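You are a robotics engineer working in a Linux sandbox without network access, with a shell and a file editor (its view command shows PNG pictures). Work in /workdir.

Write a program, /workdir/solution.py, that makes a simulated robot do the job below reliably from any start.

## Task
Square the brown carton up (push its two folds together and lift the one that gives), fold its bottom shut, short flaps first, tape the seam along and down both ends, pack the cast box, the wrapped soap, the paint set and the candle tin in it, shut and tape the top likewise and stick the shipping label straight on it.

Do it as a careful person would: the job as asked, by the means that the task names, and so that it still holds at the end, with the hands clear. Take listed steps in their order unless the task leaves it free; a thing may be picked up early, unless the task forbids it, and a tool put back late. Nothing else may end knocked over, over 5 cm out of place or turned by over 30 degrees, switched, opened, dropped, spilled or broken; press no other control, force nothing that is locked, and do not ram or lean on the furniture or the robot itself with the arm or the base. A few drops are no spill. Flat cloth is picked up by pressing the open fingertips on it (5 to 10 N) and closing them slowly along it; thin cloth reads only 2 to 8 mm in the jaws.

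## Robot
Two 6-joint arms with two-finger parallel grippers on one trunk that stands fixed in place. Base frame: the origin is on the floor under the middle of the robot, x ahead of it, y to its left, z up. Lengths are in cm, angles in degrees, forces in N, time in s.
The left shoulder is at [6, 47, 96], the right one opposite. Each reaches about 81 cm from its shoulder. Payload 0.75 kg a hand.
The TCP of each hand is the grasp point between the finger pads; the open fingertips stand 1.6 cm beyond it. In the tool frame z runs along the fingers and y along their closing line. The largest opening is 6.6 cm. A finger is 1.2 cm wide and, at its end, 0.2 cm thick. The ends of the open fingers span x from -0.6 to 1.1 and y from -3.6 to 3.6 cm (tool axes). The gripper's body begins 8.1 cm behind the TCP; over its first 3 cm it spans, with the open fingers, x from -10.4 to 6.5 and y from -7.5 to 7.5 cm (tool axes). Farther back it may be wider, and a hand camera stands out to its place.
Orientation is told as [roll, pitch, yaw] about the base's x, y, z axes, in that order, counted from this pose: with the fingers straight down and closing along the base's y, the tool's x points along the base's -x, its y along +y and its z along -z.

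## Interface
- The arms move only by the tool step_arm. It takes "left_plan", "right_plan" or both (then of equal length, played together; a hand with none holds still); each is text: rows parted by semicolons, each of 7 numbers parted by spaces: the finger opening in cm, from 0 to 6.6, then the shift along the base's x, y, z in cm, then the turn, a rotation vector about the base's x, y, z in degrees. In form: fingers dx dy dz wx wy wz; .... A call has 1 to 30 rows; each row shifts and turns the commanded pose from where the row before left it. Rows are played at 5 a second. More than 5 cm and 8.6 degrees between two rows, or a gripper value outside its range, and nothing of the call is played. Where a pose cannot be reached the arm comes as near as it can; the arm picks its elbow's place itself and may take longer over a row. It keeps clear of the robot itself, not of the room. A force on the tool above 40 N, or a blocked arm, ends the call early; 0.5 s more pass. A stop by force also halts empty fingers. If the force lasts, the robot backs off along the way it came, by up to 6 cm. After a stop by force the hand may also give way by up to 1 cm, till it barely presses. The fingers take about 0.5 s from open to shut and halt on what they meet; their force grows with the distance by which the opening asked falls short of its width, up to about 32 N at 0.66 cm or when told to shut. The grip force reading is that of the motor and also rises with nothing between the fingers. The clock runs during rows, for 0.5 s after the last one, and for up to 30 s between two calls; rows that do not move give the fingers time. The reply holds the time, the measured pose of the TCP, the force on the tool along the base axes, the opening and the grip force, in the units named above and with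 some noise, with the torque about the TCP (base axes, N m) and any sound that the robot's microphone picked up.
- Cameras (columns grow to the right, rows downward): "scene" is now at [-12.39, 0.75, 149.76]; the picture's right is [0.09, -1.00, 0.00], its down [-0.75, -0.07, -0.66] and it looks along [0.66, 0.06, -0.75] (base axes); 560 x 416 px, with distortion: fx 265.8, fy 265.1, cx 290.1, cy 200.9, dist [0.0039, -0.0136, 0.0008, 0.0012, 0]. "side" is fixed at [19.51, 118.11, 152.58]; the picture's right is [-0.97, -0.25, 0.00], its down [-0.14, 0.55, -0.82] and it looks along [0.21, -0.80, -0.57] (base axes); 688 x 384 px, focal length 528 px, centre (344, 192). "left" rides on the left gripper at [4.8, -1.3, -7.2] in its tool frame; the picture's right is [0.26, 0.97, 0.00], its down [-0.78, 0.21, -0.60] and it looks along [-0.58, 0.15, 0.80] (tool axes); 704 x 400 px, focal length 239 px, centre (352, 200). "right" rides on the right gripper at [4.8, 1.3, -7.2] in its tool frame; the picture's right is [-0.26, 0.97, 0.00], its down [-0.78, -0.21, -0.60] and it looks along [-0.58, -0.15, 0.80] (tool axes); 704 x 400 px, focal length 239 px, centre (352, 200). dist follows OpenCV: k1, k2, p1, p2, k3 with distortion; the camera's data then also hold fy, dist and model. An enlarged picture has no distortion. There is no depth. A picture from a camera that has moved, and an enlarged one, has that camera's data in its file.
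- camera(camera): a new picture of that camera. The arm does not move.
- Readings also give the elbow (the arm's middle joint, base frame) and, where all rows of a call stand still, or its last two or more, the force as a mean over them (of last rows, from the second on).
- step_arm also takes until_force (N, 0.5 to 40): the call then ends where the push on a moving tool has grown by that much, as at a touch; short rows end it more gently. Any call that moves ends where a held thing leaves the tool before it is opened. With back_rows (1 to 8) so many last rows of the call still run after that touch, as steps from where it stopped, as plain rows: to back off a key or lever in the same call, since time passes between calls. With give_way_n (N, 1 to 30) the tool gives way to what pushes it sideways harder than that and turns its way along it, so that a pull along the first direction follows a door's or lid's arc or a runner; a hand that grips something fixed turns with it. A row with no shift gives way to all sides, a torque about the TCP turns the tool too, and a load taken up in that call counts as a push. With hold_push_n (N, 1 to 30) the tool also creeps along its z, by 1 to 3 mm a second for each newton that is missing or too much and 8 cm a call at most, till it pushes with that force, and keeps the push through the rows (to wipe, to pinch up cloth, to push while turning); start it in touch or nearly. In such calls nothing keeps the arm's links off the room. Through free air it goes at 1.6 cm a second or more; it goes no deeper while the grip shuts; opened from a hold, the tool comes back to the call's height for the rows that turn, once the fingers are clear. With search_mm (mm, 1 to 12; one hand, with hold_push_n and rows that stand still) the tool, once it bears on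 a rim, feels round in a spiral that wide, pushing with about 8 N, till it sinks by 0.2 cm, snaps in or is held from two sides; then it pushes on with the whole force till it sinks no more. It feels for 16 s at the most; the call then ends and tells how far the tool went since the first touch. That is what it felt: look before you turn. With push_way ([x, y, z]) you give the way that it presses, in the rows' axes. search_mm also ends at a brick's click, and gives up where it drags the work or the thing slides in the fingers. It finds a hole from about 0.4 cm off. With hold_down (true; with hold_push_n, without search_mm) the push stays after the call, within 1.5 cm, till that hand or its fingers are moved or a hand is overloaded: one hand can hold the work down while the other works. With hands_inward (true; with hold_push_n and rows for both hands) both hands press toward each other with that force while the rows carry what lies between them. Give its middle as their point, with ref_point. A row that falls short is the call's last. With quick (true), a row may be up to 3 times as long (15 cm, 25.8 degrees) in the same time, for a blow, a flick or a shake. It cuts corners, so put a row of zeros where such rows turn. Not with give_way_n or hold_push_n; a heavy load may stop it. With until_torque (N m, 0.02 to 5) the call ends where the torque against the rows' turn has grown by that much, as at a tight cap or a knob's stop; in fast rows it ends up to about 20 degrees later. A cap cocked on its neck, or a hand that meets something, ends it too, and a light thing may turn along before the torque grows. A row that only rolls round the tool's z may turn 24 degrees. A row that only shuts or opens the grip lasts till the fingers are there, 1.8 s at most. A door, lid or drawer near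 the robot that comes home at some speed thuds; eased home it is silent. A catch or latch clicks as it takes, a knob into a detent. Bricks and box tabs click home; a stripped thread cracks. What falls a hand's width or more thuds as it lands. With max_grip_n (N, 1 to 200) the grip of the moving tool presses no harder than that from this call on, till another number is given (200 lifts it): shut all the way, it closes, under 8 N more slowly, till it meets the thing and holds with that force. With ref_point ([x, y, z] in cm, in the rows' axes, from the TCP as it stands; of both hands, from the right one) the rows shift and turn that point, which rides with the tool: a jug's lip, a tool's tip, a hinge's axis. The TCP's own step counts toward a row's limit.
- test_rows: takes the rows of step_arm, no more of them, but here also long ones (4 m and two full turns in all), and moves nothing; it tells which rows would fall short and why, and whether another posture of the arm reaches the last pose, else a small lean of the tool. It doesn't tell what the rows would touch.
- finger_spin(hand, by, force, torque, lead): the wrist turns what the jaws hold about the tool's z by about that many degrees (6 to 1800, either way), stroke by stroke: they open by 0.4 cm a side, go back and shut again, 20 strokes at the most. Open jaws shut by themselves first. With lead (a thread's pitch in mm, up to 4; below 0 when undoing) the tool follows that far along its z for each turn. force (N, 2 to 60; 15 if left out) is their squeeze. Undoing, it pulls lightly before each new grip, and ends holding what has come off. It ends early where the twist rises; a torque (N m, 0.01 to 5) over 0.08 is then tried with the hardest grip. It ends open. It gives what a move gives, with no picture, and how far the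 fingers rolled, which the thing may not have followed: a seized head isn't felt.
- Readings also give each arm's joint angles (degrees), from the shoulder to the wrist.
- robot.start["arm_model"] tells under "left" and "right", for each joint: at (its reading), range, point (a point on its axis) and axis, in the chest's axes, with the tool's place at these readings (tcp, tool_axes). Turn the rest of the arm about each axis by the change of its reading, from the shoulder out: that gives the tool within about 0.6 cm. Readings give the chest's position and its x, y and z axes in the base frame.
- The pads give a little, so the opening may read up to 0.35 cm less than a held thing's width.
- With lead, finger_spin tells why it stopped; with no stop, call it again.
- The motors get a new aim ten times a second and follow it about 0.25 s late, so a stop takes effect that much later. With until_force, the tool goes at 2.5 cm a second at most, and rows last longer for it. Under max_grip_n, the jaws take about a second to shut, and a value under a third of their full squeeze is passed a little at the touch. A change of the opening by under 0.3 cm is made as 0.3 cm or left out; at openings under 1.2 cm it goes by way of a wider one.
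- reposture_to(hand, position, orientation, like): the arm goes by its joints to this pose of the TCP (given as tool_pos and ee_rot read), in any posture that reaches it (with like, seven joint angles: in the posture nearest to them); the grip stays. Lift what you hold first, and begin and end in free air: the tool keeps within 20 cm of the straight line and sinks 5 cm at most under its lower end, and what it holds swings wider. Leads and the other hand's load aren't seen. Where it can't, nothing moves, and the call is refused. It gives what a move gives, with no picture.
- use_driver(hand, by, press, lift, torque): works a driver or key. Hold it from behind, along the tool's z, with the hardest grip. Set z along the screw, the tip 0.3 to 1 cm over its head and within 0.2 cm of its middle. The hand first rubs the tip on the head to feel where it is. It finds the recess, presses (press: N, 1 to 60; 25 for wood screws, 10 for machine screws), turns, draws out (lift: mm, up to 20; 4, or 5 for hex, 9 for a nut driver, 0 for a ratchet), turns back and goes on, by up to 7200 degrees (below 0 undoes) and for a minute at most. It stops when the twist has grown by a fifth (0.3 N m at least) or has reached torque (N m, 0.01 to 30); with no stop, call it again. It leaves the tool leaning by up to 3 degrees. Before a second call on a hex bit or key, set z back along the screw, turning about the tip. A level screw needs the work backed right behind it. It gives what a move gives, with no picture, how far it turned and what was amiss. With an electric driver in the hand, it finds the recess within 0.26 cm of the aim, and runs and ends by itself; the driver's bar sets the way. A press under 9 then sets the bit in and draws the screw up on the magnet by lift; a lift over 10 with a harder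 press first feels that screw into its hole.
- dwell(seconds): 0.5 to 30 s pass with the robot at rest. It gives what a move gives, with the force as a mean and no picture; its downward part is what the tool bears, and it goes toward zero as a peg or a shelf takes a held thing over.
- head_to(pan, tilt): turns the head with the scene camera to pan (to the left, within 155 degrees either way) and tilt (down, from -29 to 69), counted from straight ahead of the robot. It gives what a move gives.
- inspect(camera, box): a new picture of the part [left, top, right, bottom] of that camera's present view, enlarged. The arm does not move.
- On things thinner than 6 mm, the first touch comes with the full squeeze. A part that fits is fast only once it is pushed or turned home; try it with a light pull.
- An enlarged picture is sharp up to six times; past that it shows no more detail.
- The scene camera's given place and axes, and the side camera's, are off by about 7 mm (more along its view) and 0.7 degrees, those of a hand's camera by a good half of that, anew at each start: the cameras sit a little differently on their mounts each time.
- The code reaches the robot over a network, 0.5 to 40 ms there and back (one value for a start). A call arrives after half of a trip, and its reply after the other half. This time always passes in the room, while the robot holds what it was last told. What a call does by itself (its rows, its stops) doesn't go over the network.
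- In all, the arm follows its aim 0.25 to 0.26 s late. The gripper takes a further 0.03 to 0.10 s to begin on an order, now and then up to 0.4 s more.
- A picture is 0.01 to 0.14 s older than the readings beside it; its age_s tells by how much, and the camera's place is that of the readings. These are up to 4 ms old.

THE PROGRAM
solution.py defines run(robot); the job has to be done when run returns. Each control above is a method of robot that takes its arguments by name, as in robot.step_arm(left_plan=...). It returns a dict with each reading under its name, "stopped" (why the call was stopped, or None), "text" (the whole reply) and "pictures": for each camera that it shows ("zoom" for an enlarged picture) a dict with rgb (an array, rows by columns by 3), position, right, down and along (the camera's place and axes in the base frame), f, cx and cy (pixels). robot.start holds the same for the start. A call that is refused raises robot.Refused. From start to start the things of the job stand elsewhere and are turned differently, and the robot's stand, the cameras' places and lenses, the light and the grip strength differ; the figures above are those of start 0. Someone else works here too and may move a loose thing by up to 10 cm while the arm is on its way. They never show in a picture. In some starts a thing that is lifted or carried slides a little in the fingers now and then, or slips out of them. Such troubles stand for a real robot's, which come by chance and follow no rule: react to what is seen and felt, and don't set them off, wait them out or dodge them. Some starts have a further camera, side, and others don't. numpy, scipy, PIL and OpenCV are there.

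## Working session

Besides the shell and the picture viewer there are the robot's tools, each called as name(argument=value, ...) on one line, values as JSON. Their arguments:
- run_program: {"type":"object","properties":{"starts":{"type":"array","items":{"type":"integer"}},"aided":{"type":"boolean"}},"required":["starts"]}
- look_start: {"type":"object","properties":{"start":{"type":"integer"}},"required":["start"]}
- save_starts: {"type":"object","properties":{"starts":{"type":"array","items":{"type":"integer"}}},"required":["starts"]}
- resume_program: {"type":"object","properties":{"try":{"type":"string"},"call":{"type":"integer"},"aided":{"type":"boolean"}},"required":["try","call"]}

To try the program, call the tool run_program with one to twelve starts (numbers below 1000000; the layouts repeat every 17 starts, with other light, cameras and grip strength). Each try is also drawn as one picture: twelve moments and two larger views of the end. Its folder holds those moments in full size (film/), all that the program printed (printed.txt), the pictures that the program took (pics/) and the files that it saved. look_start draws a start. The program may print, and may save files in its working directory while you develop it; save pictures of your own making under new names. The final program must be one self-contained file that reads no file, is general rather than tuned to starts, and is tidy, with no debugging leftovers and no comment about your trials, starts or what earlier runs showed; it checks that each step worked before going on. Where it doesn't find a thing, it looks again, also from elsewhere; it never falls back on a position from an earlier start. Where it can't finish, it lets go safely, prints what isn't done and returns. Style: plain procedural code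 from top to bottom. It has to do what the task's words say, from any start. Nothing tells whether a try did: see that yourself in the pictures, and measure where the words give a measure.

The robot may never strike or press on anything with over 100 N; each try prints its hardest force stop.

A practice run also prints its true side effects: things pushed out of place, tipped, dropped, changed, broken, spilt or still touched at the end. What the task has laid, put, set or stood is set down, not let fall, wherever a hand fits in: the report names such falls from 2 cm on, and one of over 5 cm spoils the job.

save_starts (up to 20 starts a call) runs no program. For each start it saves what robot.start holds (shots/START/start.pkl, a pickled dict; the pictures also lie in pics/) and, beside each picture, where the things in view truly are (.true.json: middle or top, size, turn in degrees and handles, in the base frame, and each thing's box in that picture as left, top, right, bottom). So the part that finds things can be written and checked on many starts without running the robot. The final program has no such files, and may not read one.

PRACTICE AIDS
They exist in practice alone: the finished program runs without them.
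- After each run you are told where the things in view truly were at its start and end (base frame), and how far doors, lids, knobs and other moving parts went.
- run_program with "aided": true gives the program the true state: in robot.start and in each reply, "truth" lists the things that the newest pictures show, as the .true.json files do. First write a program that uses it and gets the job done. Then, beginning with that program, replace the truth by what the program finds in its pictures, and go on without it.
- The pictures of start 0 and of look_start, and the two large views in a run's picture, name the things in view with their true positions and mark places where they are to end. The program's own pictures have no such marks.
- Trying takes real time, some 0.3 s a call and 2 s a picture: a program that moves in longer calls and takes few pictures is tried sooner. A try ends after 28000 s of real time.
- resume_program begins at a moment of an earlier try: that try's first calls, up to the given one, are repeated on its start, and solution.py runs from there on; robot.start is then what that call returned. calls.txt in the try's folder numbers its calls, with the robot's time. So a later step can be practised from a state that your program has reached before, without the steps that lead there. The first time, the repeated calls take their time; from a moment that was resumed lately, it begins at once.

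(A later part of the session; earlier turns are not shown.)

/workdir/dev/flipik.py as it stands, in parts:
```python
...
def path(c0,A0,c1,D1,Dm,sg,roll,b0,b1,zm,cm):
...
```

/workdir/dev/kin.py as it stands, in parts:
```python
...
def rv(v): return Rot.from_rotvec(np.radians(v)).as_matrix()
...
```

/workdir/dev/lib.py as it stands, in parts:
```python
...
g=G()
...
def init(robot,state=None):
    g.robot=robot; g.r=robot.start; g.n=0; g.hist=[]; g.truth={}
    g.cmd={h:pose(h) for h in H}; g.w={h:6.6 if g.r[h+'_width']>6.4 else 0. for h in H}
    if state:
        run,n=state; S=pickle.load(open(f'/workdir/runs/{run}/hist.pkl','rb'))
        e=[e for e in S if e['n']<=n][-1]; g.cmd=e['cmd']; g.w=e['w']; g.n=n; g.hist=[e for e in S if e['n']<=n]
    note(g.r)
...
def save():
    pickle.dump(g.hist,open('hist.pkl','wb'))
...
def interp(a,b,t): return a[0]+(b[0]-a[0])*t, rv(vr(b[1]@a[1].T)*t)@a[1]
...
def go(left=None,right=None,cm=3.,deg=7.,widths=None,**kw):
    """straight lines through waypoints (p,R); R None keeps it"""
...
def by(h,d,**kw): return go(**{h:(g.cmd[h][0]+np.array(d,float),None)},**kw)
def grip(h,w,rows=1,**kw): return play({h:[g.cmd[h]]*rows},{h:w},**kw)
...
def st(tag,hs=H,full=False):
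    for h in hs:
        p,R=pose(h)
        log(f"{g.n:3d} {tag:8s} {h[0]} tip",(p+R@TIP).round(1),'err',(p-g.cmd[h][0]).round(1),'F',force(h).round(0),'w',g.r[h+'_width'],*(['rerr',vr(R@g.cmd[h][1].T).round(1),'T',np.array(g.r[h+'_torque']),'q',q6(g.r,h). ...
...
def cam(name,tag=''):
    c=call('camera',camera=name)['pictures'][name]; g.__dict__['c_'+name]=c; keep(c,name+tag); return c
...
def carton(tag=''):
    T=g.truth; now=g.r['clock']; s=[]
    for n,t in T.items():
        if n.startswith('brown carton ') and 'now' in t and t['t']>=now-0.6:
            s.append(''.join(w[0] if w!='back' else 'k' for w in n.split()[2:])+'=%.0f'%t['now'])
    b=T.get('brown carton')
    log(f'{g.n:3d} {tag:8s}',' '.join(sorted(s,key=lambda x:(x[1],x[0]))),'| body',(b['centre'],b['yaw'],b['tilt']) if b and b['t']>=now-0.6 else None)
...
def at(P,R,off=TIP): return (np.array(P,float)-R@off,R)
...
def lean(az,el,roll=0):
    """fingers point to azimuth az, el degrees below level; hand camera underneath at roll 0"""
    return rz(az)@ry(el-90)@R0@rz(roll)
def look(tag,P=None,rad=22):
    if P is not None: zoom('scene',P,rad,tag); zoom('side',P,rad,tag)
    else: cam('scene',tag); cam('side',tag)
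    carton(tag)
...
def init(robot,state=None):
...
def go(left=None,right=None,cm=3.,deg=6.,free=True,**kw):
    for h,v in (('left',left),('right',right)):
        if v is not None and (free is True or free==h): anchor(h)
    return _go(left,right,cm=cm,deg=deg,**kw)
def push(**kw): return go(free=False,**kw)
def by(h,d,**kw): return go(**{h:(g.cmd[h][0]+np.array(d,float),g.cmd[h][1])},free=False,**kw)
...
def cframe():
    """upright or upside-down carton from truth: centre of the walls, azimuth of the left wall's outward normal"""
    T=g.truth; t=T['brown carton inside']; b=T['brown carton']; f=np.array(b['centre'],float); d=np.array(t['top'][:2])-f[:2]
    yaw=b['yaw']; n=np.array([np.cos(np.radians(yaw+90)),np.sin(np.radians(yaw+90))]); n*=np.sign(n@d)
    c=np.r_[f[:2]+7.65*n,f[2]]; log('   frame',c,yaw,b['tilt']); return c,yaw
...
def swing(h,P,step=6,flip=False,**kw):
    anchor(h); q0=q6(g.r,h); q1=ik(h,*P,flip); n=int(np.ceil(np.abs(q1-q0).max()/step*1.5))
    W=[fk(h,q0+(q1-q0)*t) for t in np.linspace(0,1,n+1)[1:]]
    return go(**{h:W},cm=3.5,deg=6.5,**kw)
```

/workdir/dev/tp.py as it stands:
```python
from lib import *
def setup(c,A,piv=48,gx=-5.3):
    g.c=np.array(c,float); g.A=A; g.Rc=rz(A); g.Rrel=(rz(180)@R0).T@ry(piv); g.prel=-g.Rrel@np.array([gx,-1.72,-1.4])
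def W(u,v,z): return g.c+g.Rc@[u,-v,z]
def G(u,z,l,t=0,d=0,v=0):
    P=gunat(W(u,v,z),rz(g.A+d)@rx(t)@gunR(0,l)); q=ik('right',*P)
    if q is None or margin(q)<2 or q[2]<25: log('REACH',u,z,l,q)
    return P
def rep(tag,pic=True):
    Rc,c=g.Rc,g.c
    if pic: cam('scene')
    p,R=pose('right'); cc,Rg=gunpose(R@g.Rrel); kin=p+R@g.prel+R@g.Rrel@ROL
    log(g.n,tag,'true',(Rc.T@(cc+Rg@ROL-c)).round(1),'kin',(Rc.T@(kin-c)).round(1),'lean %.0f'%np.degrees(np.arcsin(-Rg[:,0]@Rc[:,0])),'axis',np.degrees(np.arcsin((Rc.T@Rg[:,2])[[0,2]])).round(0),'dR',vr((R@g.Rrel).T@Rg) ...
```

```bash
cd /workdir; cat > solution.py <<'E'
import sys; sys.path.insert(0,'/workdir/dev')
from tp import *
def run(robot):
    init(robot,('052_start11',352))
    try: main()
    finally: save()
def main():
    c=np.array([37.78,-8.01,0]); A=222; setup(c,A); c1=np.array([35.5,-3,0]); A1=157
    swing('left',([30,30,104],lean(-20,80)),widths=dict(left=0))
    swing('right',at(W(0,-7.65,99),lean(A+180,90)),widths=dict(right=3.5))
    go(right=at(W(0,-7.65,86.5),lean(A+180,90)),cm=1); grip('right',0,2); S=[]
    for t in np.linspace(0.05,1,20):
        setup(c+(c1-c)*t,A+(A1-A)*t); S.append(at(W(0,-7.65,86.6),lean(g.A+180,90)))
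    push(right=S,cm=1,deg=4); grip('right',3.5,2); by('right',[0,0,12]); cam('scene'); carton()
    c,yaw=cframe(); c[2]=0; A=yaw%180; h=83.4
    if A<100: c,A=c1,A1
    setup(c,A); IN=np.array([0.25,3.5,1.6])
    RR=rv(g.Rc[:,0]*27)@lean(A+180,90); RL=lean(A+180,52)
    def arc(t,r=5.0): return 11.1-r*np.sin(np.radians(t)),h+r*np.cos(np.radians(t))+0.3
    def both(t): u,z=arc(t); return dict(left=at(W(u+0.5,1,z),RL),right=at(W(-u,-4.5,z),RR,IN))
    go(right=at(W(-14,-4.5,96),RR,IN),widths=dict(right=6.6)); swing('left',at(W(14,1,98),RL),widths=dict(left=3.2))
    go(**both(-30),cm=1.5); st('pre',full=True); look('a',W(0,0,88),20)
    S=[both(t) for t in range(-20,96,10)]+[both(97)]; push(**{k:[s[k] for s in S] for k in H},cm=0.8); st('f'); look('b',W(0,0,88),20)
    u,z=arc(97)
    for v in (-2,0.5):
        push(right=at(W(-u,v,z),RR,IN),cm=0.7); st('v',['right']); carton()
    look('c',W(0,0,88),20)
    w=3.2; RH=lean(A+180,55)
    def hold(t,r=6.):
        s,k=np.sin(np.radians(t)),np.cos(np.radians(t)); o=0.2+0.85*abs(np.sin(np.radians(t-45)))
        return at(W(7.5,7.65-r*s+o*k-w/2,h+0.35+r*k+o*s),RH)
    push(left=[at(W(9,1,h+3),RL),at(W(14,1,h+9),RL)],cm=1); cam('scene'); carton('rel')
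    go(left=[at(W(12,10,h+11),RH),at(W(7.5,18,h+8),RH),at(W(7.5,18,h+1.5),RH)])
    def hold(t):
        r=np.interp(t,[-40,-10],[7.2,6]); s,k=np.sin(np.radians(t)),np.cos(np.radians(t)); o=np.interp(t,[-70,0,45,110],[1,0.8,0.2,1])
        return at(W(7.5,7.65-r*s+o*k+w/2*np.interp(t,[60,110],[1,-1])*0+w/2,h+0.35+r*k+o*s),RH)
    t0=-80
    for T in (-40,0,50):
        push(left=[hold(t) for t in range(t0+10,T+1,10)],cm=0.8); t0=T; st('t%d'%T,['left']); cam('scene'); carton()
    look('d',W(0,0,88),20)
E
python3 dev/dry.py
```

```text
   ?? no ik right [ 43.27 -13.97  99.53]
   ?? no ik right [ 45.92 -14.91  99.01]
   ?? no ik right [ 45.93 -15.04  97.09]
   ?? no ik right [ 45.87 -14.99  96.08]
   ?? no ik right [ 45.81 -14.94  95.07]
BAD 0 right [ 43.3 -14.1  98.6] [ 45.  57.  14. -11. 129.  63.]
BAD 0 right [ 46.  -15.1  98.1] None
BAD 0 right [ 45.9 -15.   97.1] None
BAD 0 right [ 45.9 -15.   96.1] None
BAD 0 right [ 45.8 -14.9  95.1] None
BAD 0 right [ 45.7 -14.9  94.1] None
BAD 0 right [ 45.7 -14.8  93.1] None
BAD 0 right [ 45.6 -14.8  92.1] None
BAD 0 right [ 45.7 -14.9  90.5] None
BAD 0 right [ 45.2 -14.6  91.2] [ 44.  63.  18. -12. 123.  62.]
BAD 0 right [ 44.7 -14.4  91.9] [ 44.  60.  22. -12. 122.  63.]
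BAD 0 right [40.2 -8.4 86.1] None
BAD 0 right [40.4 -7.8 86.1] None
BAD 0 right [40.6 -7.2 86.1] None
dry ok
```

```bash
cd /workdir; cat > solution.py <<'E'
import sys; sys.path.insert(0,'/workdir/dev')
from tp import *
def run(robot):
    init(robot,('052_start11',352))
    try: main()
    finally: save()
def main():
    c=np.array([37.78,-8.01,0]); A=222; setup(c,A); c1=np.array([35.5,-3,0]); A1=157
    swing('left',([30,30,104],lean(-20,80)),widths=dict(left=0))
    swing('right',at(W(0,-7.65,99),lean(A+180,90)),widths=dict(right=3.5))
    go(right=at(W(0,-7.65,86.5),lean(A+180,90)),cm=1); grip('right',0,2); S=[]
    for t in np.linspace(0.05,1,20):
        setup(c+(c1-c)*t,A+(A1-A)*t); S.append(at(W(0,-7.65,86.6),lean(g.A+180,90)))
    push(right=S,cm=1,deg=4); grip('right',3.5,2); by('right',[0,0,12]); cam('scene'); carton()
    c,yaw=cframe(); c[2]=0; A=yaw%180; h=83.4
    if A<100: c,A=c1,A1
    setup(c,A); IN=np.array([0.25,3.5,1.6])
    RR=lean(A-90,76); RL=lambda r:lean(A+180,48,r)
    def arc(t,r=5.0): return 11.1-r*np.sin(np.radians(t)),h+r*np.cos(np.radians(t))+0.3
    def both(t): u,z=arc(t); return dict(left=at(W(u,-4.6,z),RL(-30),IN),right=at(W(-u-0.8,0,z),RR))
    swing('right',at(W(-14,0,96),RR),widths=dict(right=0)); swing('left',at(W(16,-4.6,98),RL(-30),IN),widths=dict(left=6.6))
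    go(**both(-45),cm=1.5); st('pre',full=True); look('a',W(0,0,88),20)
    S=[both(t) for t in range(-40,96,10)]+[both(97)]; push(**{k:[s[k] for s in S] for k in H},cm=0.8); st('f'); look('b',W(0,0,88),20)
    u,z=arc(97)
    for v,r in ((-2.5,-37),(0.3,-45)):
        push(left=at(W(u,v,z),RL(r),IN),cm=0.7); st('v',['left']); carton()
    look('c',W(0,0,88),20)
    RS=lean(A-90,45)
    def larc(t,r=6.):
        s,k=np.sin(np.radians(t)),np.cos(np.radians(t)); o=0.2+0.85*abs(np.sin(np.radians(t-45)))
        return 7.65-r*s+o*k,h+0.35+r*k+o*s
    def side(t,u=-5): v,z=larc(t); return at(W(u,-v,z),RS)
    push(right=at(W(-7,0,h+10),RR),cm=1.5); cam('scene'); carton('rel')
    go(right=[at(W(-7,-10,h+10),RS),side(20)],widths=dict(right=6.6)); push(right=[side(35),side(50)],cm=0.7); cam('scene'); carton('side')
    P,R=g.cmd['left']; push(left=[(P+g.Rc@[4,0,2],R),(P+g.Rc@[10,0,7],R)],cm=1); look('d',W(0,0,88),20)
    push(right=[side(t,-5+(t-50)/11) for t in range(60,106,9)],cm=0.7); st('105',['right']); cam('scene'); carton()
    w=3.2; RH=lean(A+180,55)
    go(left=[at(W(14,8,h+11),RH),at(W(7.5,19,h+8),RH),at(W(7.5,19,h+1.5),RH)],widths=dict(left=w))
    def hold(t):
        r=np.interp(t,[-40,-10],[7.2,6]); s,k=np.sin(np.radians(t)),np.cos(np.radians(t)); o=np.interp(t,[-70,0,45,110],[1,0.8,0.2,1])
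        return at(W(7.5,7.65-r*s+o*k+w/2*np.interp(t,[0,40],[1,-1]),h+0.35+r*k+o*s),RH)
    t0=-80
    for T in (-40,0,50,80,110):
        push(left=[hold(t) for t in range(t0+10,T+1,10)],cm=0.8); t0=T; st('t%d'%T,['left']); cam('scene'); carton()
    go(right=at(W(0,-8,h+8),RS),cm=1); look('e',W(0,0,88),20); cframe()
E
python3 dev/dry.py
```

```text
dry ok
```

resume_program(try="052_start11", call=352, aided=true)

```text
start 11: the program ran to its end; ended at 649 s after 46 calls; force stops 3, the hardest at 40 N; side effects: order carton back top is still touched; picture: runs/053_start11/film.png
truly, at the start (base frame, cm): brown carton middle [36.7, 6.3, 74.2], turned -86.0 degrees; cast box middle [25.5, 25.1, 75.5], turned -113.0 degrees; brown carton inside top [32.5, 6.0, 81.8], turned -86.0 degrees; wrapped soap middle [35.7, 46.4, 75.3], turned -97.0 degrees; paint set middle [23.5, -31.2, 75.6], turned -77.0 degrees; candle tin middle [42.9, 34.3, 75.8], turned 36.0 degrees; shipping label middle [55.2, 29.6, 81.5], turned -72.0 degrees; brown carton back bottom flap middle [29.2, -9.3, 75.1], turned to 0.0 degrees (shut 90.0, open 0.0); brown carton front bottom flap middle [28.1, 5.6, 74.2], turned to 0.0 degrees (shut 90.0, open 0.0); brown carton left bottom flap middle [28.2, 9.2, 74.8], turned to 0.0 degrees (shut 90.0, open 0.0); brown carton back wall middle [37.8, -8.6, 75.1], turned to 178.0 degrees (shut 90.0, open 0.0); brown carton left wall middle [36.4, 9.8, 74.8], turned to 2.0 degrees (shut 90.0, open 0.0); brown carton right bottom flap middle [29.9, -12.8, 74.4], turned to -0.0 degrees (shut 90.0, open 0.0); brown carton right wall middle [38.1, -12.2, 74.4], turned to 2.0 degrees (shut 90.0, open 0.0); label feeder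 middle [57.6, 30.4, 77.7], turned -72.0 degrees; brown carton left top flap middle [44.6, 10.5, 74.8], turned to 0.0 degrees (shut 90.0, open 0.0)
truly, at the end (base frame, cm): brown carton middle [38.2, -7.4, 79.0], turned 161.0 degrees; cast box middle [24.8, 27.5, 75.5], turned -108.0 degrees; wrapped soap middle [38.2, 1.3, 76.0], turned -106.0 degrees; paint set middle [23.5, -31.2, 75.6], turned -77.0 degrees; candle tin middle [42.5, -0.5, 77.5], turned 79.0 degrees; shipping label middle [55.2, 29.6, 81.5], turned -72.0 degrees; brown carton right top flap middle [33.2, 2.4, 85.2], turned to 62.3 degrees (shut 90.0, open 0.0); brown carton back top flap middle [43.0, 7.3, 87.6], turned to -0.2 degrees (shut 90.0, open 0.0); brown carton front top flap middle [38.3, -7.3, 87.6], turned to 1.4 degrees (shut 90.0, open 0.0); brown carton right wall middle [30.0, 3.5, 79.0], turned to 89.5 degrees (shut 90.0, open 0.0); brown carton back wall middle [43.0, 7.2, 79.0], turned to 90.5 degrees (shut 90.0, open 0.0); brown carton right bottom flap middle [33.6, 2.3, 74.6], turned to 90.0 degrees (shut 90.0, open 0.0); brown carton left top flap middle [48.6, -2.7, 86.0], turned to 47.3 degrees (shut 90.0, open 0.0); brown carton front bottom flap middle [39.4, -3.7, 74.2], turned to 90.3 degrees (shut 90.0, open 0.0); brown carton left bottom flap middle [47.6, -2.4, 74.9], turned to 95.0 degrees (shut 90.0, open 0.0); brown carton left wall middle [51.2, -3.6, 79.0], turned to 89.5 degrees (shut 90.0, open 0.0)
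truly, parts that move: brown carton back bottom flap turns from 90 (shut) to 0 (open) degrees: 0 at the start, 0 to 90.9 on the way, 90.2 at the end; brown carton front bottom flap turns from 90 (shut) to 0 (open) degrees: 0 at the start, 0 to 91.1 on the way, 90.3 at the end; brown carton left bottom flap turns from 90 (shut) to 0 (open) degrees: 0 at the start, 0 to 102.7 on the way, 95 at the end; brown carton back wall turns from 90 (shut) to 0 (open) degrees: 178 at the start, 90.4 to 178 on the way, 90.5 at the end; brown carton left wall turns from 90 (shut) to 0 (open) degrees: 2 at the start, 2 to 89.6 on the way, 89.5 at the end; brown carton right bottom flap turns from 90 (shut) to 0 (open) degrees: -0 at the start, -0 to 100.5 on the way, 90 at the end; brown carton right wall turns from 90 (shut) to 0 (open) degrees: 2 at the start, 2 to 89.6 on the way, 89.5 at the end; brown carton left top flap turns from 90 (shut) to 0 (open) degrees: 0 at the start, -1.5 to 88.4 on the way, 47.3 at the end
```

```bash
cd /workdir; ./show 4 460 'Z[abce]' | cut -c1-200
```

```text
runs/053_start11
361          fbf=91 lbf=95 ftf=0 ktf=-61 ltf=-1 rtf=0 kw=90 lw=90 rw=90 | body ([32.3, -10.4, 79.0], 155.0, 90)
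   frame [35.53 -3.47 79.  ] 155.0 90
364 pre      l tip [20.2 -4.5 88.5] err [-0.   0.3  0.1] F [ 0. -1.  2.] w 6.61 rerr [ 0.2 -0.2  0. ] T [ 0.09 -0.04  0.15] q [ 88.  28.  92. -50.  51. 123.]
364 pre      r tip [ 49.2 -10.2  87.2] err [-0.3 -0.2 -0. ] F [2. 1. 3.] w 0.0 rerr [-0.   0.7  0.1] T [-0.1   0.09  0.03] q [ 38.  39.  66.   8.  64. -30.]
367 a        lbf=95 rbf=95 ftf=0 ktf=-61 ltf=-1 rtf=0 kw=90 lw=90 rw=90 | body ([32.3, -10.4, 79.0], 155.0, 90)
368 f        l tip [27.9 -8.2 84.6] err [-0.1  0.1  0.3] F [-0. -0.  6.] w 6.54
368 f        r tip [41.8 -6.6 84.1] err [-0.  -0.2  1. ] F [ 2.  1. 12.] w 0.0
370 b        fbf=91 lbf=95 rbf=94 ftf=1 ltf=82 rtf=102 kw=90 lw=90 rw=90 | body ([32.2, -10.4, 79.0], 154.0, 90)
371 v        l tip [28.3 -6.6 84.4] err [-0.8 -0.2 -0.1] F [ -3. -10.   0.] w 6.58
371          fbf=91 lbf=95 rbf=93 ftf=5 ltf=84 rtf=109 kw=90 lw=90 rw=90 | body ([32.2, -10.1, 79.0], 154.0, 90)
372 v        l tip [29.9 -4.  84.7] err [-0.8 -0.4 -0.1] F [ -2. -11.   0.] w 6.61
372          fbf=91 lbf=95 rbf=93 ftf=7 ltf=88 rtf=107 kw=90 lw=90 rw=90 | body ([33.0, -7.6, 79.0], 145.0, 90)
374 c        fbf=91 lbf=95 rbf=93 ftf=7 ltf=88 rtf=107 kw=90 lw=90 rw=90 | body ([33.0, -7.6, 79.0], 145.0, 90)
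376 rel      fbf=91 kbf=90 rbf=93 ftf=7 ktf=-61 ltf=70 rtf=107 kw=90 lw=90 rw=90 | body ([33.7, -7.1, 79.0], 147.0, 90)
379 side     fbf=90 lbf=95 rbf=92 ftf=6 ltf=68 rtf=107 kw=90 lw=90 rw=90 | body ([34.3, -6.7, 79.0], 149.0, 90)
382 d        fbf=90 lbf=95 rbf=91 ftf=2 ltf=47 rtf=62 kw=90 lw=90 rw=90 | body ([33.3, -5.6, 79.0], 150.0, 90)
383 105      r tip [34.4 -5.2 84.1] err [-0.4 -0.2  1. ] F [1. 0. 1.] w 6.61
384          fbf=90 lbf=95 rbf=91 ftf=2 ltf=47 rtf=62 kw=90 lw=90 rw=90 | body ([34.3, -5.2, 79.0], 153.0, 90)
386 t-40     l tip [35.  13.  88.8] err [0.1 0.  0.2] F [ 2.  1. -5.] w 3.22
387          fbf=90 lbf=95 rbf=90 ftf=2 ktf=-32 ltf=47 rtf=62 kw=90 rw=90 | body ([37.2, -6.3, 79.0], 160.0, 90)
388 t0       l tip [33.2  9.  90. ] err [0.3 0.2 0.2] F [-1.  9. -0.] w 3.25
389          fbf=90 lbf=95 rbf=90 ftf=2 ktf=4 ltf=47 rtf=62 kw=90 rw=90 | body ([37.2, -6.2, 79.0], 161.0, 90)
   ! 390 stopped in row 8 (left hand): the force on the tool passed its limit at 40 N (th 
390 t50      l tip [34.1  8.3 89.7] err [0. 0. 0.] F [ 4. -2. -0.] w 3.78
391          fbf=90 lbf=95 rbf=90 ftf=2 ktf=4 ltf=47 rtf=62 kw=90 rw=90 | body ([37.6, -6.7, 79.0], 160.0, 90)
   ! 392 stopped in row 7 (left hand): the force on the tool passed its limit at 40 N (th 
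392 t80      l tip [34.9  8.  89.1] err [0. 0. 0.] F [ 3. -2.  2.] w 3.71
393          fbf=90 lbf=95 rbf=90 ftf=2 ktf=4 ltf=47 rtf=62 kw=90 lw=90 rw=90 | body ([38.0, -7.0, 79.0], 160.0, 90)
   ! 394 stopped in row 8 (left hand): the force on the tool passed its limit at 40 N (th 
394 t110     l tip [35.6  7.7 87.9] err [0. 0. 0.] F [ 2. -3.  0.] w 3.67
395          fbf=90 lbf=95 rbf=90 ftf=2 ktf=4 ltf=47 rtf=62 kw=90 lw=90 rw=90 | body ([38.2, -7.1, 79.0], 161.0, 90)
398 e        fbf=90 kbf=90 lbf=95 rbf=90 ftf=1 ktf=-0 ltf=47 rtf=62 kw=90 lw=90 rw=90 | body ([38.2, -7.4, 79.0], 161.0, 90)
   frame [40.69 -0.17 79.  ] 161.0 90
398 648.7 s inspect
12:54
```

View /workdir/v/a.png

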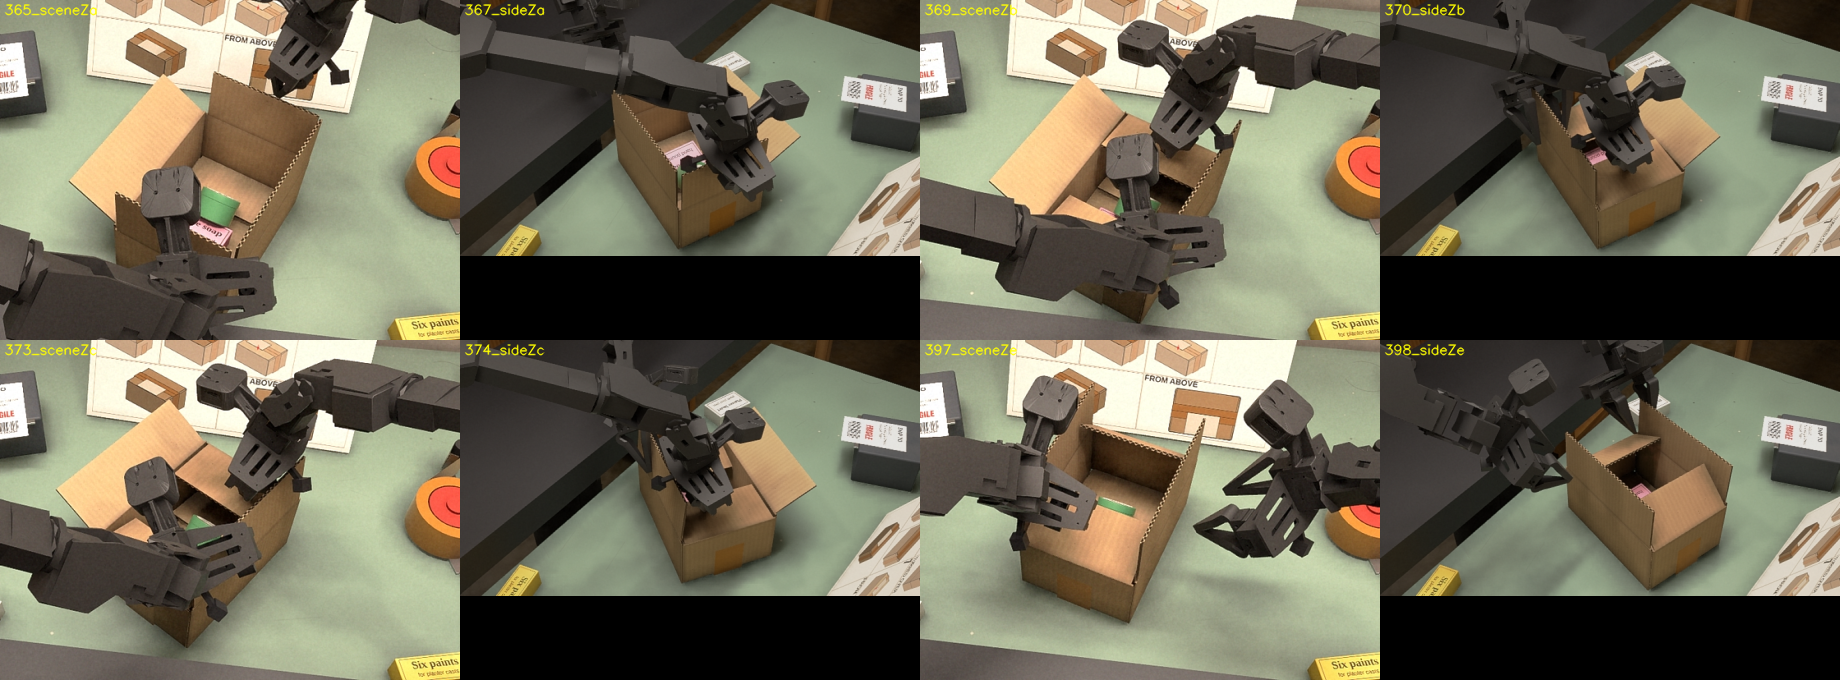

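```bash
cd /workdir; python3 - <<'E'
s=open('solution.py').read()
a=s.index("    c=np.array([37.78"); b=s.index("    c,yaw=cframe()")
s=s[:a]+"    c1=np.array([35.5,-3,0]); A1=157\n"+s[b:]
s=s.replace("('052_start11',352)","('053_start11',361)").replace("RR=lean(A-90,76)","RR=lean(A-90,82,180)").replace("both(97)","both(102)").replace("arc(97)","arc(100)")
s=s.replace("go(right=[at(W(-7,-10,h+10),RS),side(20)],widths=dict(right=6.6));","swing('right',at(W(-7,-10,h+10),RS),widths=dict(right=6.6)); go(right=side(20));")
s=s.replace("    look('c',W(0,0,88),20)\n","    look('c',W(0,0,88),20)\n    if g.truth['brown carton front top flap']['now']<20 and g.r['clock']>600: return\n")
open('solution.py','w').write(s)
E
python3 dev/dry.py
```

```text
dry ok
```

resume_program(try="053_start11", call=361, aided=true)

```text
start 11: the program ran to its end; ended at 619 s after 13 calls; force stops 0; side effects: order carton left top is still touched; order carton right top is still touched; order carton front top is still touched; order soap does not stay where it was left; picture: runs/054_start11/film.png
truly, at the start (base frame, cm): brown carton middle [36.7, 6.3, 74.2], turned -86.0 degrees; cast box middle [25.5, 25.1, 75.5], turned -113.0 degrees; brown carton inside top [32.5, 6.0, 81.8], turned -86.0 degrees; wrapped soap middle [35.7, 46.4, 75.3], turned -97.0 degrees; paint set middle [23.5, -31.2, 75.6], turned -77.0 degrees; candle tin middle [42.9, 34.3, 75.8], turned 36.0 degrees; shipping label middle [55.2, 29.6, 81.5], turned -72.0 degrees; brown carton back bottom flap middle [29.2, -9.3, 75.1], turned to 0.0 degrees (shut 90.0, open 0.0); brown carton front bottom flap middle [28.1, 5.6, 74.2], turned to 0.0 degrees (shut 90.0, open 0.0); brown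 carton left bottom flap middle [28.2, 9.2, 74.8], turned to 0.0 degrees (shut 90.0, open 0.0); brown carton back wall middle [37.8, -8.6, 75.1], turned to 178.0 degrees (shut 90.0, open 0.0); brown carton left wall middle [36.4, 9.8, 74.8], turned to 2.0 degrees (shut 90.0, open 0.0); brown carton right bottom flap middle [29.9, -12.8, 74.4], turned to -0.0 degrees (shut 90.0, open 0.0); brown carton right wall middle [38.1, -12.2, 74.4], turned to 2.0 degrees (shut 90.0, open 0.0); label feeder middle [57.6, 30.4, 77.7], turned -72.0 degrees; brown carton left top flap middle [44.6, 10.5, 74.8], turned to 0.0 degrees (shut 90.0, open 0.0)
truly, at the end (base frame, cm): brown carton middle [33.0, -7.5, 79.0], turned 144.0 degrees; cast box middle [24.8, 27.5, 75.5], turned -108.0 degrees; wrapped soap middle [35.6, 0.8, 76.3], turned -123.0 degrees; paint set middle [23.5, -31.2, 75.6], turned -77.0 degrees; candle tin middle [39.3, -2.2, 77.6], turned 61.0 degrees; shipping label middle [55.2, 29.6, 81.5], turned -72.0 degrees; brown carton left top flap middle [43.4, -5.6, 83.0], turned to 96.2 degrees (shut 90.0, open 0.0); brown carton front top flap middle [33.2, -7.2, 87.6], turned to 5.8 degrees (shut 90.0, open 0.0); brown carton right top flap middle [31.3, 3.3, 81.8], turned to 114.1 degrees (shut 90.0, open 0.0); brown carton left wall middle [46.5, -7.8, 79.0], turned to 89.5 degrees (shut 90.0, open 0.0); brown carton left bottom flap middle [43.4, -5.6, 74.9], turned to 95.3 degrees (shut 90.0, open 0.0); brown carton right wall middle [28.4, 5.3, 79.0], turned to 89.5 degrees (shut 90.0, open 0.0); brown carton right bottom flap middle [31.5, 3.1, 74.8], turned to 92.9 degrees (shut 90.0, open 0.0); brown carton front bottom flap middle [35.2, -4.4,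 74.2], turned to 90.6 degrees (shut 90.0, open 0.0); brown carton back wall middle [41.9, 5.0, 79.0], turned to 90.5 degrees (shut 90.0, open 0.0); brown carton back bottom flap middle [39.7, 1.9, 74.2], turned to 90.5 degrees (shut 90.0, open 0.0)
truly, parts that move: brown carton back bottom flap turns from 90 (shut) to 0 (open) degrees: 0 at the start, 0 to 90.7 on the way, 90.5 at the end; brown carton front bottom flap turns from 90 (shut) to 0 (open) degrees: 0 at the start, 0 to 90.8 on the way, 90.6 at the end; brown carton left bottom flap turns from 90 (shut) to 0 (open) degrees: 0 at the start, 0 to 97.2 on the way, 95.3 at the end; brown carton back wall turns from 90 (shut) to 0 (open) degrees: 178 at the start, 90.5 to 178 on the way, 90.5 at the end; brown carton left wall turns from 90 (shut) to 0 (open) degrees: 2 at the start, 2 to 89.5 on the way, 89.5 at the end; brown carton right bottom flap turns from 90 (shut) to 0 (open) degrees: -0 at the start, -0 to 95.9 on the way, 92.9 at the end; brown carton right wall turns from 90 (shut) to 0 (open) degrees: 2 at the start, 2 to 89.5 on the way, 89.5 at the end; brown carton left top flap turns from 90 (shut) to 0 (open) degrees: 0 at the start, -1.4 to 96.3 on the way, 96.2 at the end
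```

```bash
cd /workdir; ./show 4 460 'Z[bcde]' | cut -c1-200
```

```text
runs/054_start11
   frame [35.53 -3.47 79.  ] 155.0 90
364 pre      l tip [20.2 -4.5 88.4] err [-0.   0.2 -0.1] F [ 0. -2.  3.] w 6.61 rerr [ 0.  -0.4 -0.2] T [ 0.1  -0.01  0.15] q [ 88.  28.  92. -51.  51. 124.]
364 pre      r tip [ 49.2 -10.3  87.1] err [-0.3 -0.3 -0.1] F [2. 2. 2.] w 0.0 rerr [-0.3  0.5 -0.5] T [-0.13  0.1  -0.01] q [ 39.  42.  59.   4.  72. 153.]
367 a        lbf=95 rbf=95 ftf=0 ktf=-61 ltf=-1 rtf=0 kw=90 lw=90 rw=90 | body ([32.3, -10.4, 79.0], 155.0, 90)
368 f        l tip [27.7 -8.2 84.3] err [-0.1  0.1  0.4] F [ 0. -3.  6.] w 6.54
368 f        r tip [41.8 -6.8 83.1] err [-0.1 -0.4  0.5] F [ 1. -0.  6.] w 0.0
370 b        fbf=91 lbf=95 rbf=94 ftf=0 ltf=95 rtf=108 kw=90 lw=90 rw=90 | body ([32.3, -10.4, 79.0], 155.0, 90)
371 v        l tip [28.3 -6.4 83.7] err [-0.8 -0.  -0.5] F [-2. -9. -1.] w 6.54
371          fbf=91 lbf=95 rbf=93 ftf=4 ltf=96 rtf=117 kw=90 lw=90 rw=90 | body ([32.3, -9.8, 79.0], 152.0, 90)
372 v        l tip [29.8 -3.8 84.2] err [-0.8 -0.2 -0.3] F [ -2. -10.  -1.] w 6.61
372          fbf=91 lbf=95 rbf=93 ftf=6 ltf=96 rtf=114 kw=90 lw=90 rw=90 | body ([33.0, -7.5, 79.0], 144.0, 90)
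374 c        fbf=91 lbf=95 rbf=93 ftf=6 ltf=96 rtf=114 kw=90 lw=90 rw=90 | body ([33.0, -7.5, 79.0], 144.0, 90)
374 618.6 s inspect
12:57
```

View /workdir/v/a.png

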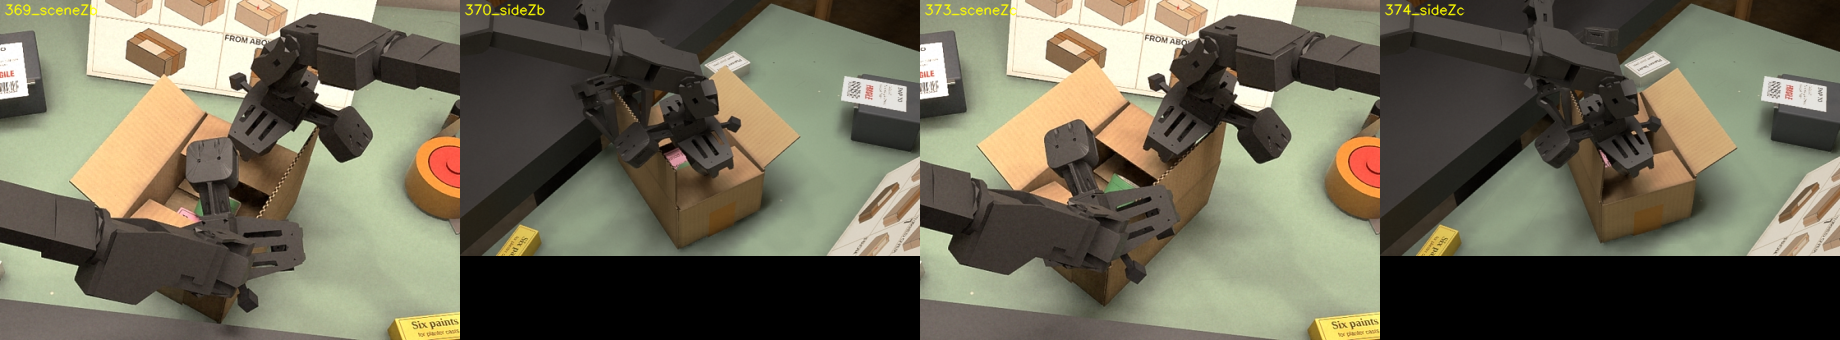

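```bash
cd /workdir; for r in 021 022 023 024; do echo == $r; grep -v ' tip ' runs/${r}_start11/log.txt | cut -c1-75; done
```

```text
== 021
   ?? no ik right [ 52.22 -11.89 103.71]
   ! 66  ['right hand out of reach, approached as far as the arm can: row 1
 68          fbf=-1 kbf=-1 lbf=1 rbf=1 ltf=-0 rtf=0 kw=93 lw=87 rw=87 | bod
 69          fbf=-1 kbf=-1 lbf=7 rbf=7 ltf=-0 rtf=0 kw=93 lw=87 rw=87 | bod
 70          fbf=-1 kbf=-1 lbf=33 rbf=21 ltf=-0 rtf=0 kw=89 lw=91 rw=91 | b
 71          fbf=-1 kbf=-1 lbf=62 rbf=54 ltf=-0 rtf=0 kw=88 lw=92 rw=92 | b
 74 f        fbf=-1 kbf=-1 lbf=62 rbf=54 ltf=-0 rtf=0 kw=88 lw=92 rw=92 | b
 76          fbf=-1 kbf=-1 lbf=88 rbf=86 ltf=-0 rtf=0 kw=88 lw=92 rw=92 | b
 77          fbf=-1 kbf=-1 lbf=110 rbf=107 ltf=-0 rtf=0 kw=88 lw=92 rw=92 |
 78          fbf=-1 kbf=-1 lbf=128 rbf=129 ltf=-0 rtf=0 kw=88 lw=92 rw=92 |
 80 f        fbf=-1 kbf=-1 lbf=129 rbf=129 ltf=-0 rtf=0 kw=88 lw=92 rw=92 |
 82          fbf=-1 kbf=-1 lbf=137 rbf=140 ltf=-0 rtf=0 kw=88 lw=92 rw=92 |
 85 e        fbf=-1 kbf=-1 lbf=72 rbf=73 ltf=-0 rtf=0 kw=90 lw=90 rw=90 | b
   frame [37.62 -8.01 86.4 ] -20.0 90
== 022
 88          fbf=-1 kbf=-1 lbf=72 rbf=73 ftf=-0 ktf=2 kw=90 lw=90 rw=90 | b
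 89          fbf=0 kbf=0 lbf=72 rbf=73 ftf=-0 ktf=2 kw=90 lw=90 rw=90 | bod
 90          fbf=9 kbf=9 lbf=72 rbf=73 ftf=-0 ktf=3 kw=90 lw=90 rw=90 | bod
 91          fbf=9 kbf=9 lbf=72 rbf=73 ftf=-4 ktf=7 kw=90 lw=90 rw=90 | bod
 94 f        fbf=9 kbf=9 lbf=72 rbf=73 ftf=-4 ktf=7 kw=90 lw=90 rw=90 | bod
 96          fbf=9 kbf=9 lbf=72 rbf=73 ftf=-4 ktf=8 kw=90 lw=90 rw=90 | bod
   ! 97 stopped in row 4 (left hand): the arm was blocked (hand on somethin
 97          fbf=3 kbf=6 lbf=72 rbf=73 ftf=-2 ktf=1 kw=90 lw=90 rw=90 | bod
   ! 98 stopped in row 11 (left hand): the arm was blocked (hand on somethi
 98          fbf=4 kbf=5 lbf=72 rbf=73 ftf=-2 ktf=2 kw=90 lw=90 rw=90 | bod
100 f        fbf=4 kbf=5 lbf=72 rbf=73 ftf=-2 ktf=2 kw=90 lw=90 rw=90 | bod
102          fbf=2 kbf=3 lbf=72 rbf=73 ftf=-1 ktf=2 kw=90 lw=90 rw=90 | bod
   ! 103 stopped in row 14 (left hand): the arm was blocked (hand on someth
   ! 104 stopped in row 14 (left hand): the arm was blocked (hand on someth
104          fbf=2 kbf=4 lbf=71 rbf=73 ftf=0 ktf=1 kw=91 lw=89 rw=89 | body
105          fbf=2 kbf=3 lbf=71 rbf=73 ftf=0 ktf=1 kw=92 lw=88 rw=88 | body
108 e        fbf=2 kbf=2 lbf=71 rbf=73 ktf=1 ltf=-0 kw=92 lw=88 rw=88 | bod
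   frame [38.83 -5.67 86.4 ] -30.0 90
110 red tape gun ([44.0, -37.9, 76.9], 16.0, 0, [[35.5, -42.1, 76.9]], [74.
115 held    roller [ 56.7 -39.6  85.9] gx [ 0.77  0.21 -0.6 ] rel [ 1. 36. 
115          fbf=2 kbf=2 lbf=71 rbf=73 ktf=1 kw=92 lw=88 rw=88 | body ([35.
== 023
 87          fbf=-1 kbf=-1 lbf=72 rbf=73 ltf=-0 rtf=0 kw=90 lw=90 rw=90 | b
 88          fbf=-1 kbf=-1 lbf=99 rbf=92 ltf=-0 rtf=0 kw=90 lw=90 rw=90 | b
 89          fbf=-1 kbf=-1 lbf=113 rbf=124 ltf=-0 rtf=0 kw=90 lw=90 rw=90 |
 91          fbf=-1 kbf=-1 lbf=130 rbf=132 ltf=-0 rtf=0 kw=91 lw=89 rw=89 |
 93          fbf=-1 kbf=-1 lbf=142 rbf=142 ltf=-0 rtf=0 kw=92 lw=88 rw=88 |
   ! 94 stopped in row 1 (right hand): the held thing left the tool; the co
 95          fbf=-1 kbf=-1 lbf=150 rbf=155 ltf=-0 rtf=0 kw=91 lw=89 rw=89 |
   ! 96 stopped in row 1 (right hand): the held thing left the tool; the co
 97          fbf=-1 kbf=-1 lbf=167 rbf=164 ltf=-0 rtf=0 kw=90 lw=90 rw=90 |
100 f        fbf=-1 kbf=-1 lbf=167 rbf=164 ltf=-0 rtf=0 kw=90 lw=90 rw=90 |
103 rel      fbf=-1 kbf=-1 lbf=96 rbf=97 ltf=-0 rtf=0 kw=90 lw=90 rw=90 | b
104 10s      fbf=-1 kbf=-1 lbf=96 rbf=97 ltf=-0 rtf=0 kw=90 lw=90 rw=90 | b
106          fbf=-1 kbf=-1 lbf=152 rbf=145 ltf=-0 rtf=0 kw=94 lw=86 rw=86 |
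107          fbf=-1 kbf=-1 lbf=170 rbf=168 ltf=-0 rtf=0 kw=90 lw=90 rw=90 |
110 rel      fbf=-1 kbf=-1 lbf=102 rbf=101 ltf=-0 rtf=0 kw=90 lw=90 rw=90 |
112 e        fbf=-1 kbf=-1 lbf=102 rbf=101 ltf=-0 rtf=0 kw=90 lw=90 rw=90 |
   frame [37.97 -8.21 86.4 ] -22.0 90
== 024
116          fbf=-1 kbf=-1 lbf=102 rbf=101 ftf=0 ktf=1 kw=90 lw=90 rw=90 | 
117          fbf=0 kbf=0 lbf=102 rbf=101 ftf=0 ktf=1 kw=90 lw=90 rw=90 | bo
118          fbf=12 kbf=11 lbf=102 rbf=101 ftf=0 ktf=1 kw=91 lw=89 rw=89 | 
119          fbf=28 kbf=25 lbf=102 rbf=101 ftf=0 ktf=2 kw=91 lw=89 rw=89 | 
122 f        fbf=28 kbf=25 lbf=102 rbf=101 ftf=0 ktf=2 kw=91 lw=89 rw=89 | 
124          fbf=42 kbf=37 lbf=102 rbf=101 ftf=1 ltf=-0 kw=91 lw=89 rw=89 |
125          fbf=60 kbf=49 lbf=102 rbf=101 ftf=3 ltf=-0 kw=91 lw=89 rw=89 |
126          fbf=71 kbf=52 lbf=102 rbf=101 ftf=6 ltf=-0 kw=91 lw=89 rw=89 |
128 f        fbf=71 kbf=52 lbf=102 rbf=101 ftf=6 ltf=-0 kw=91 lw=89 rw=89 |
130          fbf=84 kbf=52 lbf=102 rbf=101 ftf=8 ltf=-0 kw=91 lw=89 rw=89 |
132          fbf=91 kbf=63 lbf=102 rbf=101 ftf=18 ltf=-0 kw=93 lw=87 rw=87 
133          fbf=91 kbf=77 lbf=102 rbf=101 ftf=18 ltf=0 kw=92 lw=88 rw=88 |
136 e        fbf=50 kbf=82 lbf=102 rbf=101 ktf=1 ltf=0 kw=93 lw=87 rw=87 | 
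   frame [ 36.54 -10.86  86.2 ] -21.0 89
138 red tape gun ([44.0, -37.9, 76.9], 16.0, 0, [[35.5, -42.1, 76.9]], [74.
143 held    roller [ 56.6 -39.6  85.8] gx [ 0.77  0.22 -0.59] rel [-4. 36. 
143          fbf=50 kbf=85 lbf=102 rbf=101 ktf=1 ltf=0 kw=93 lw=87 | body (
```

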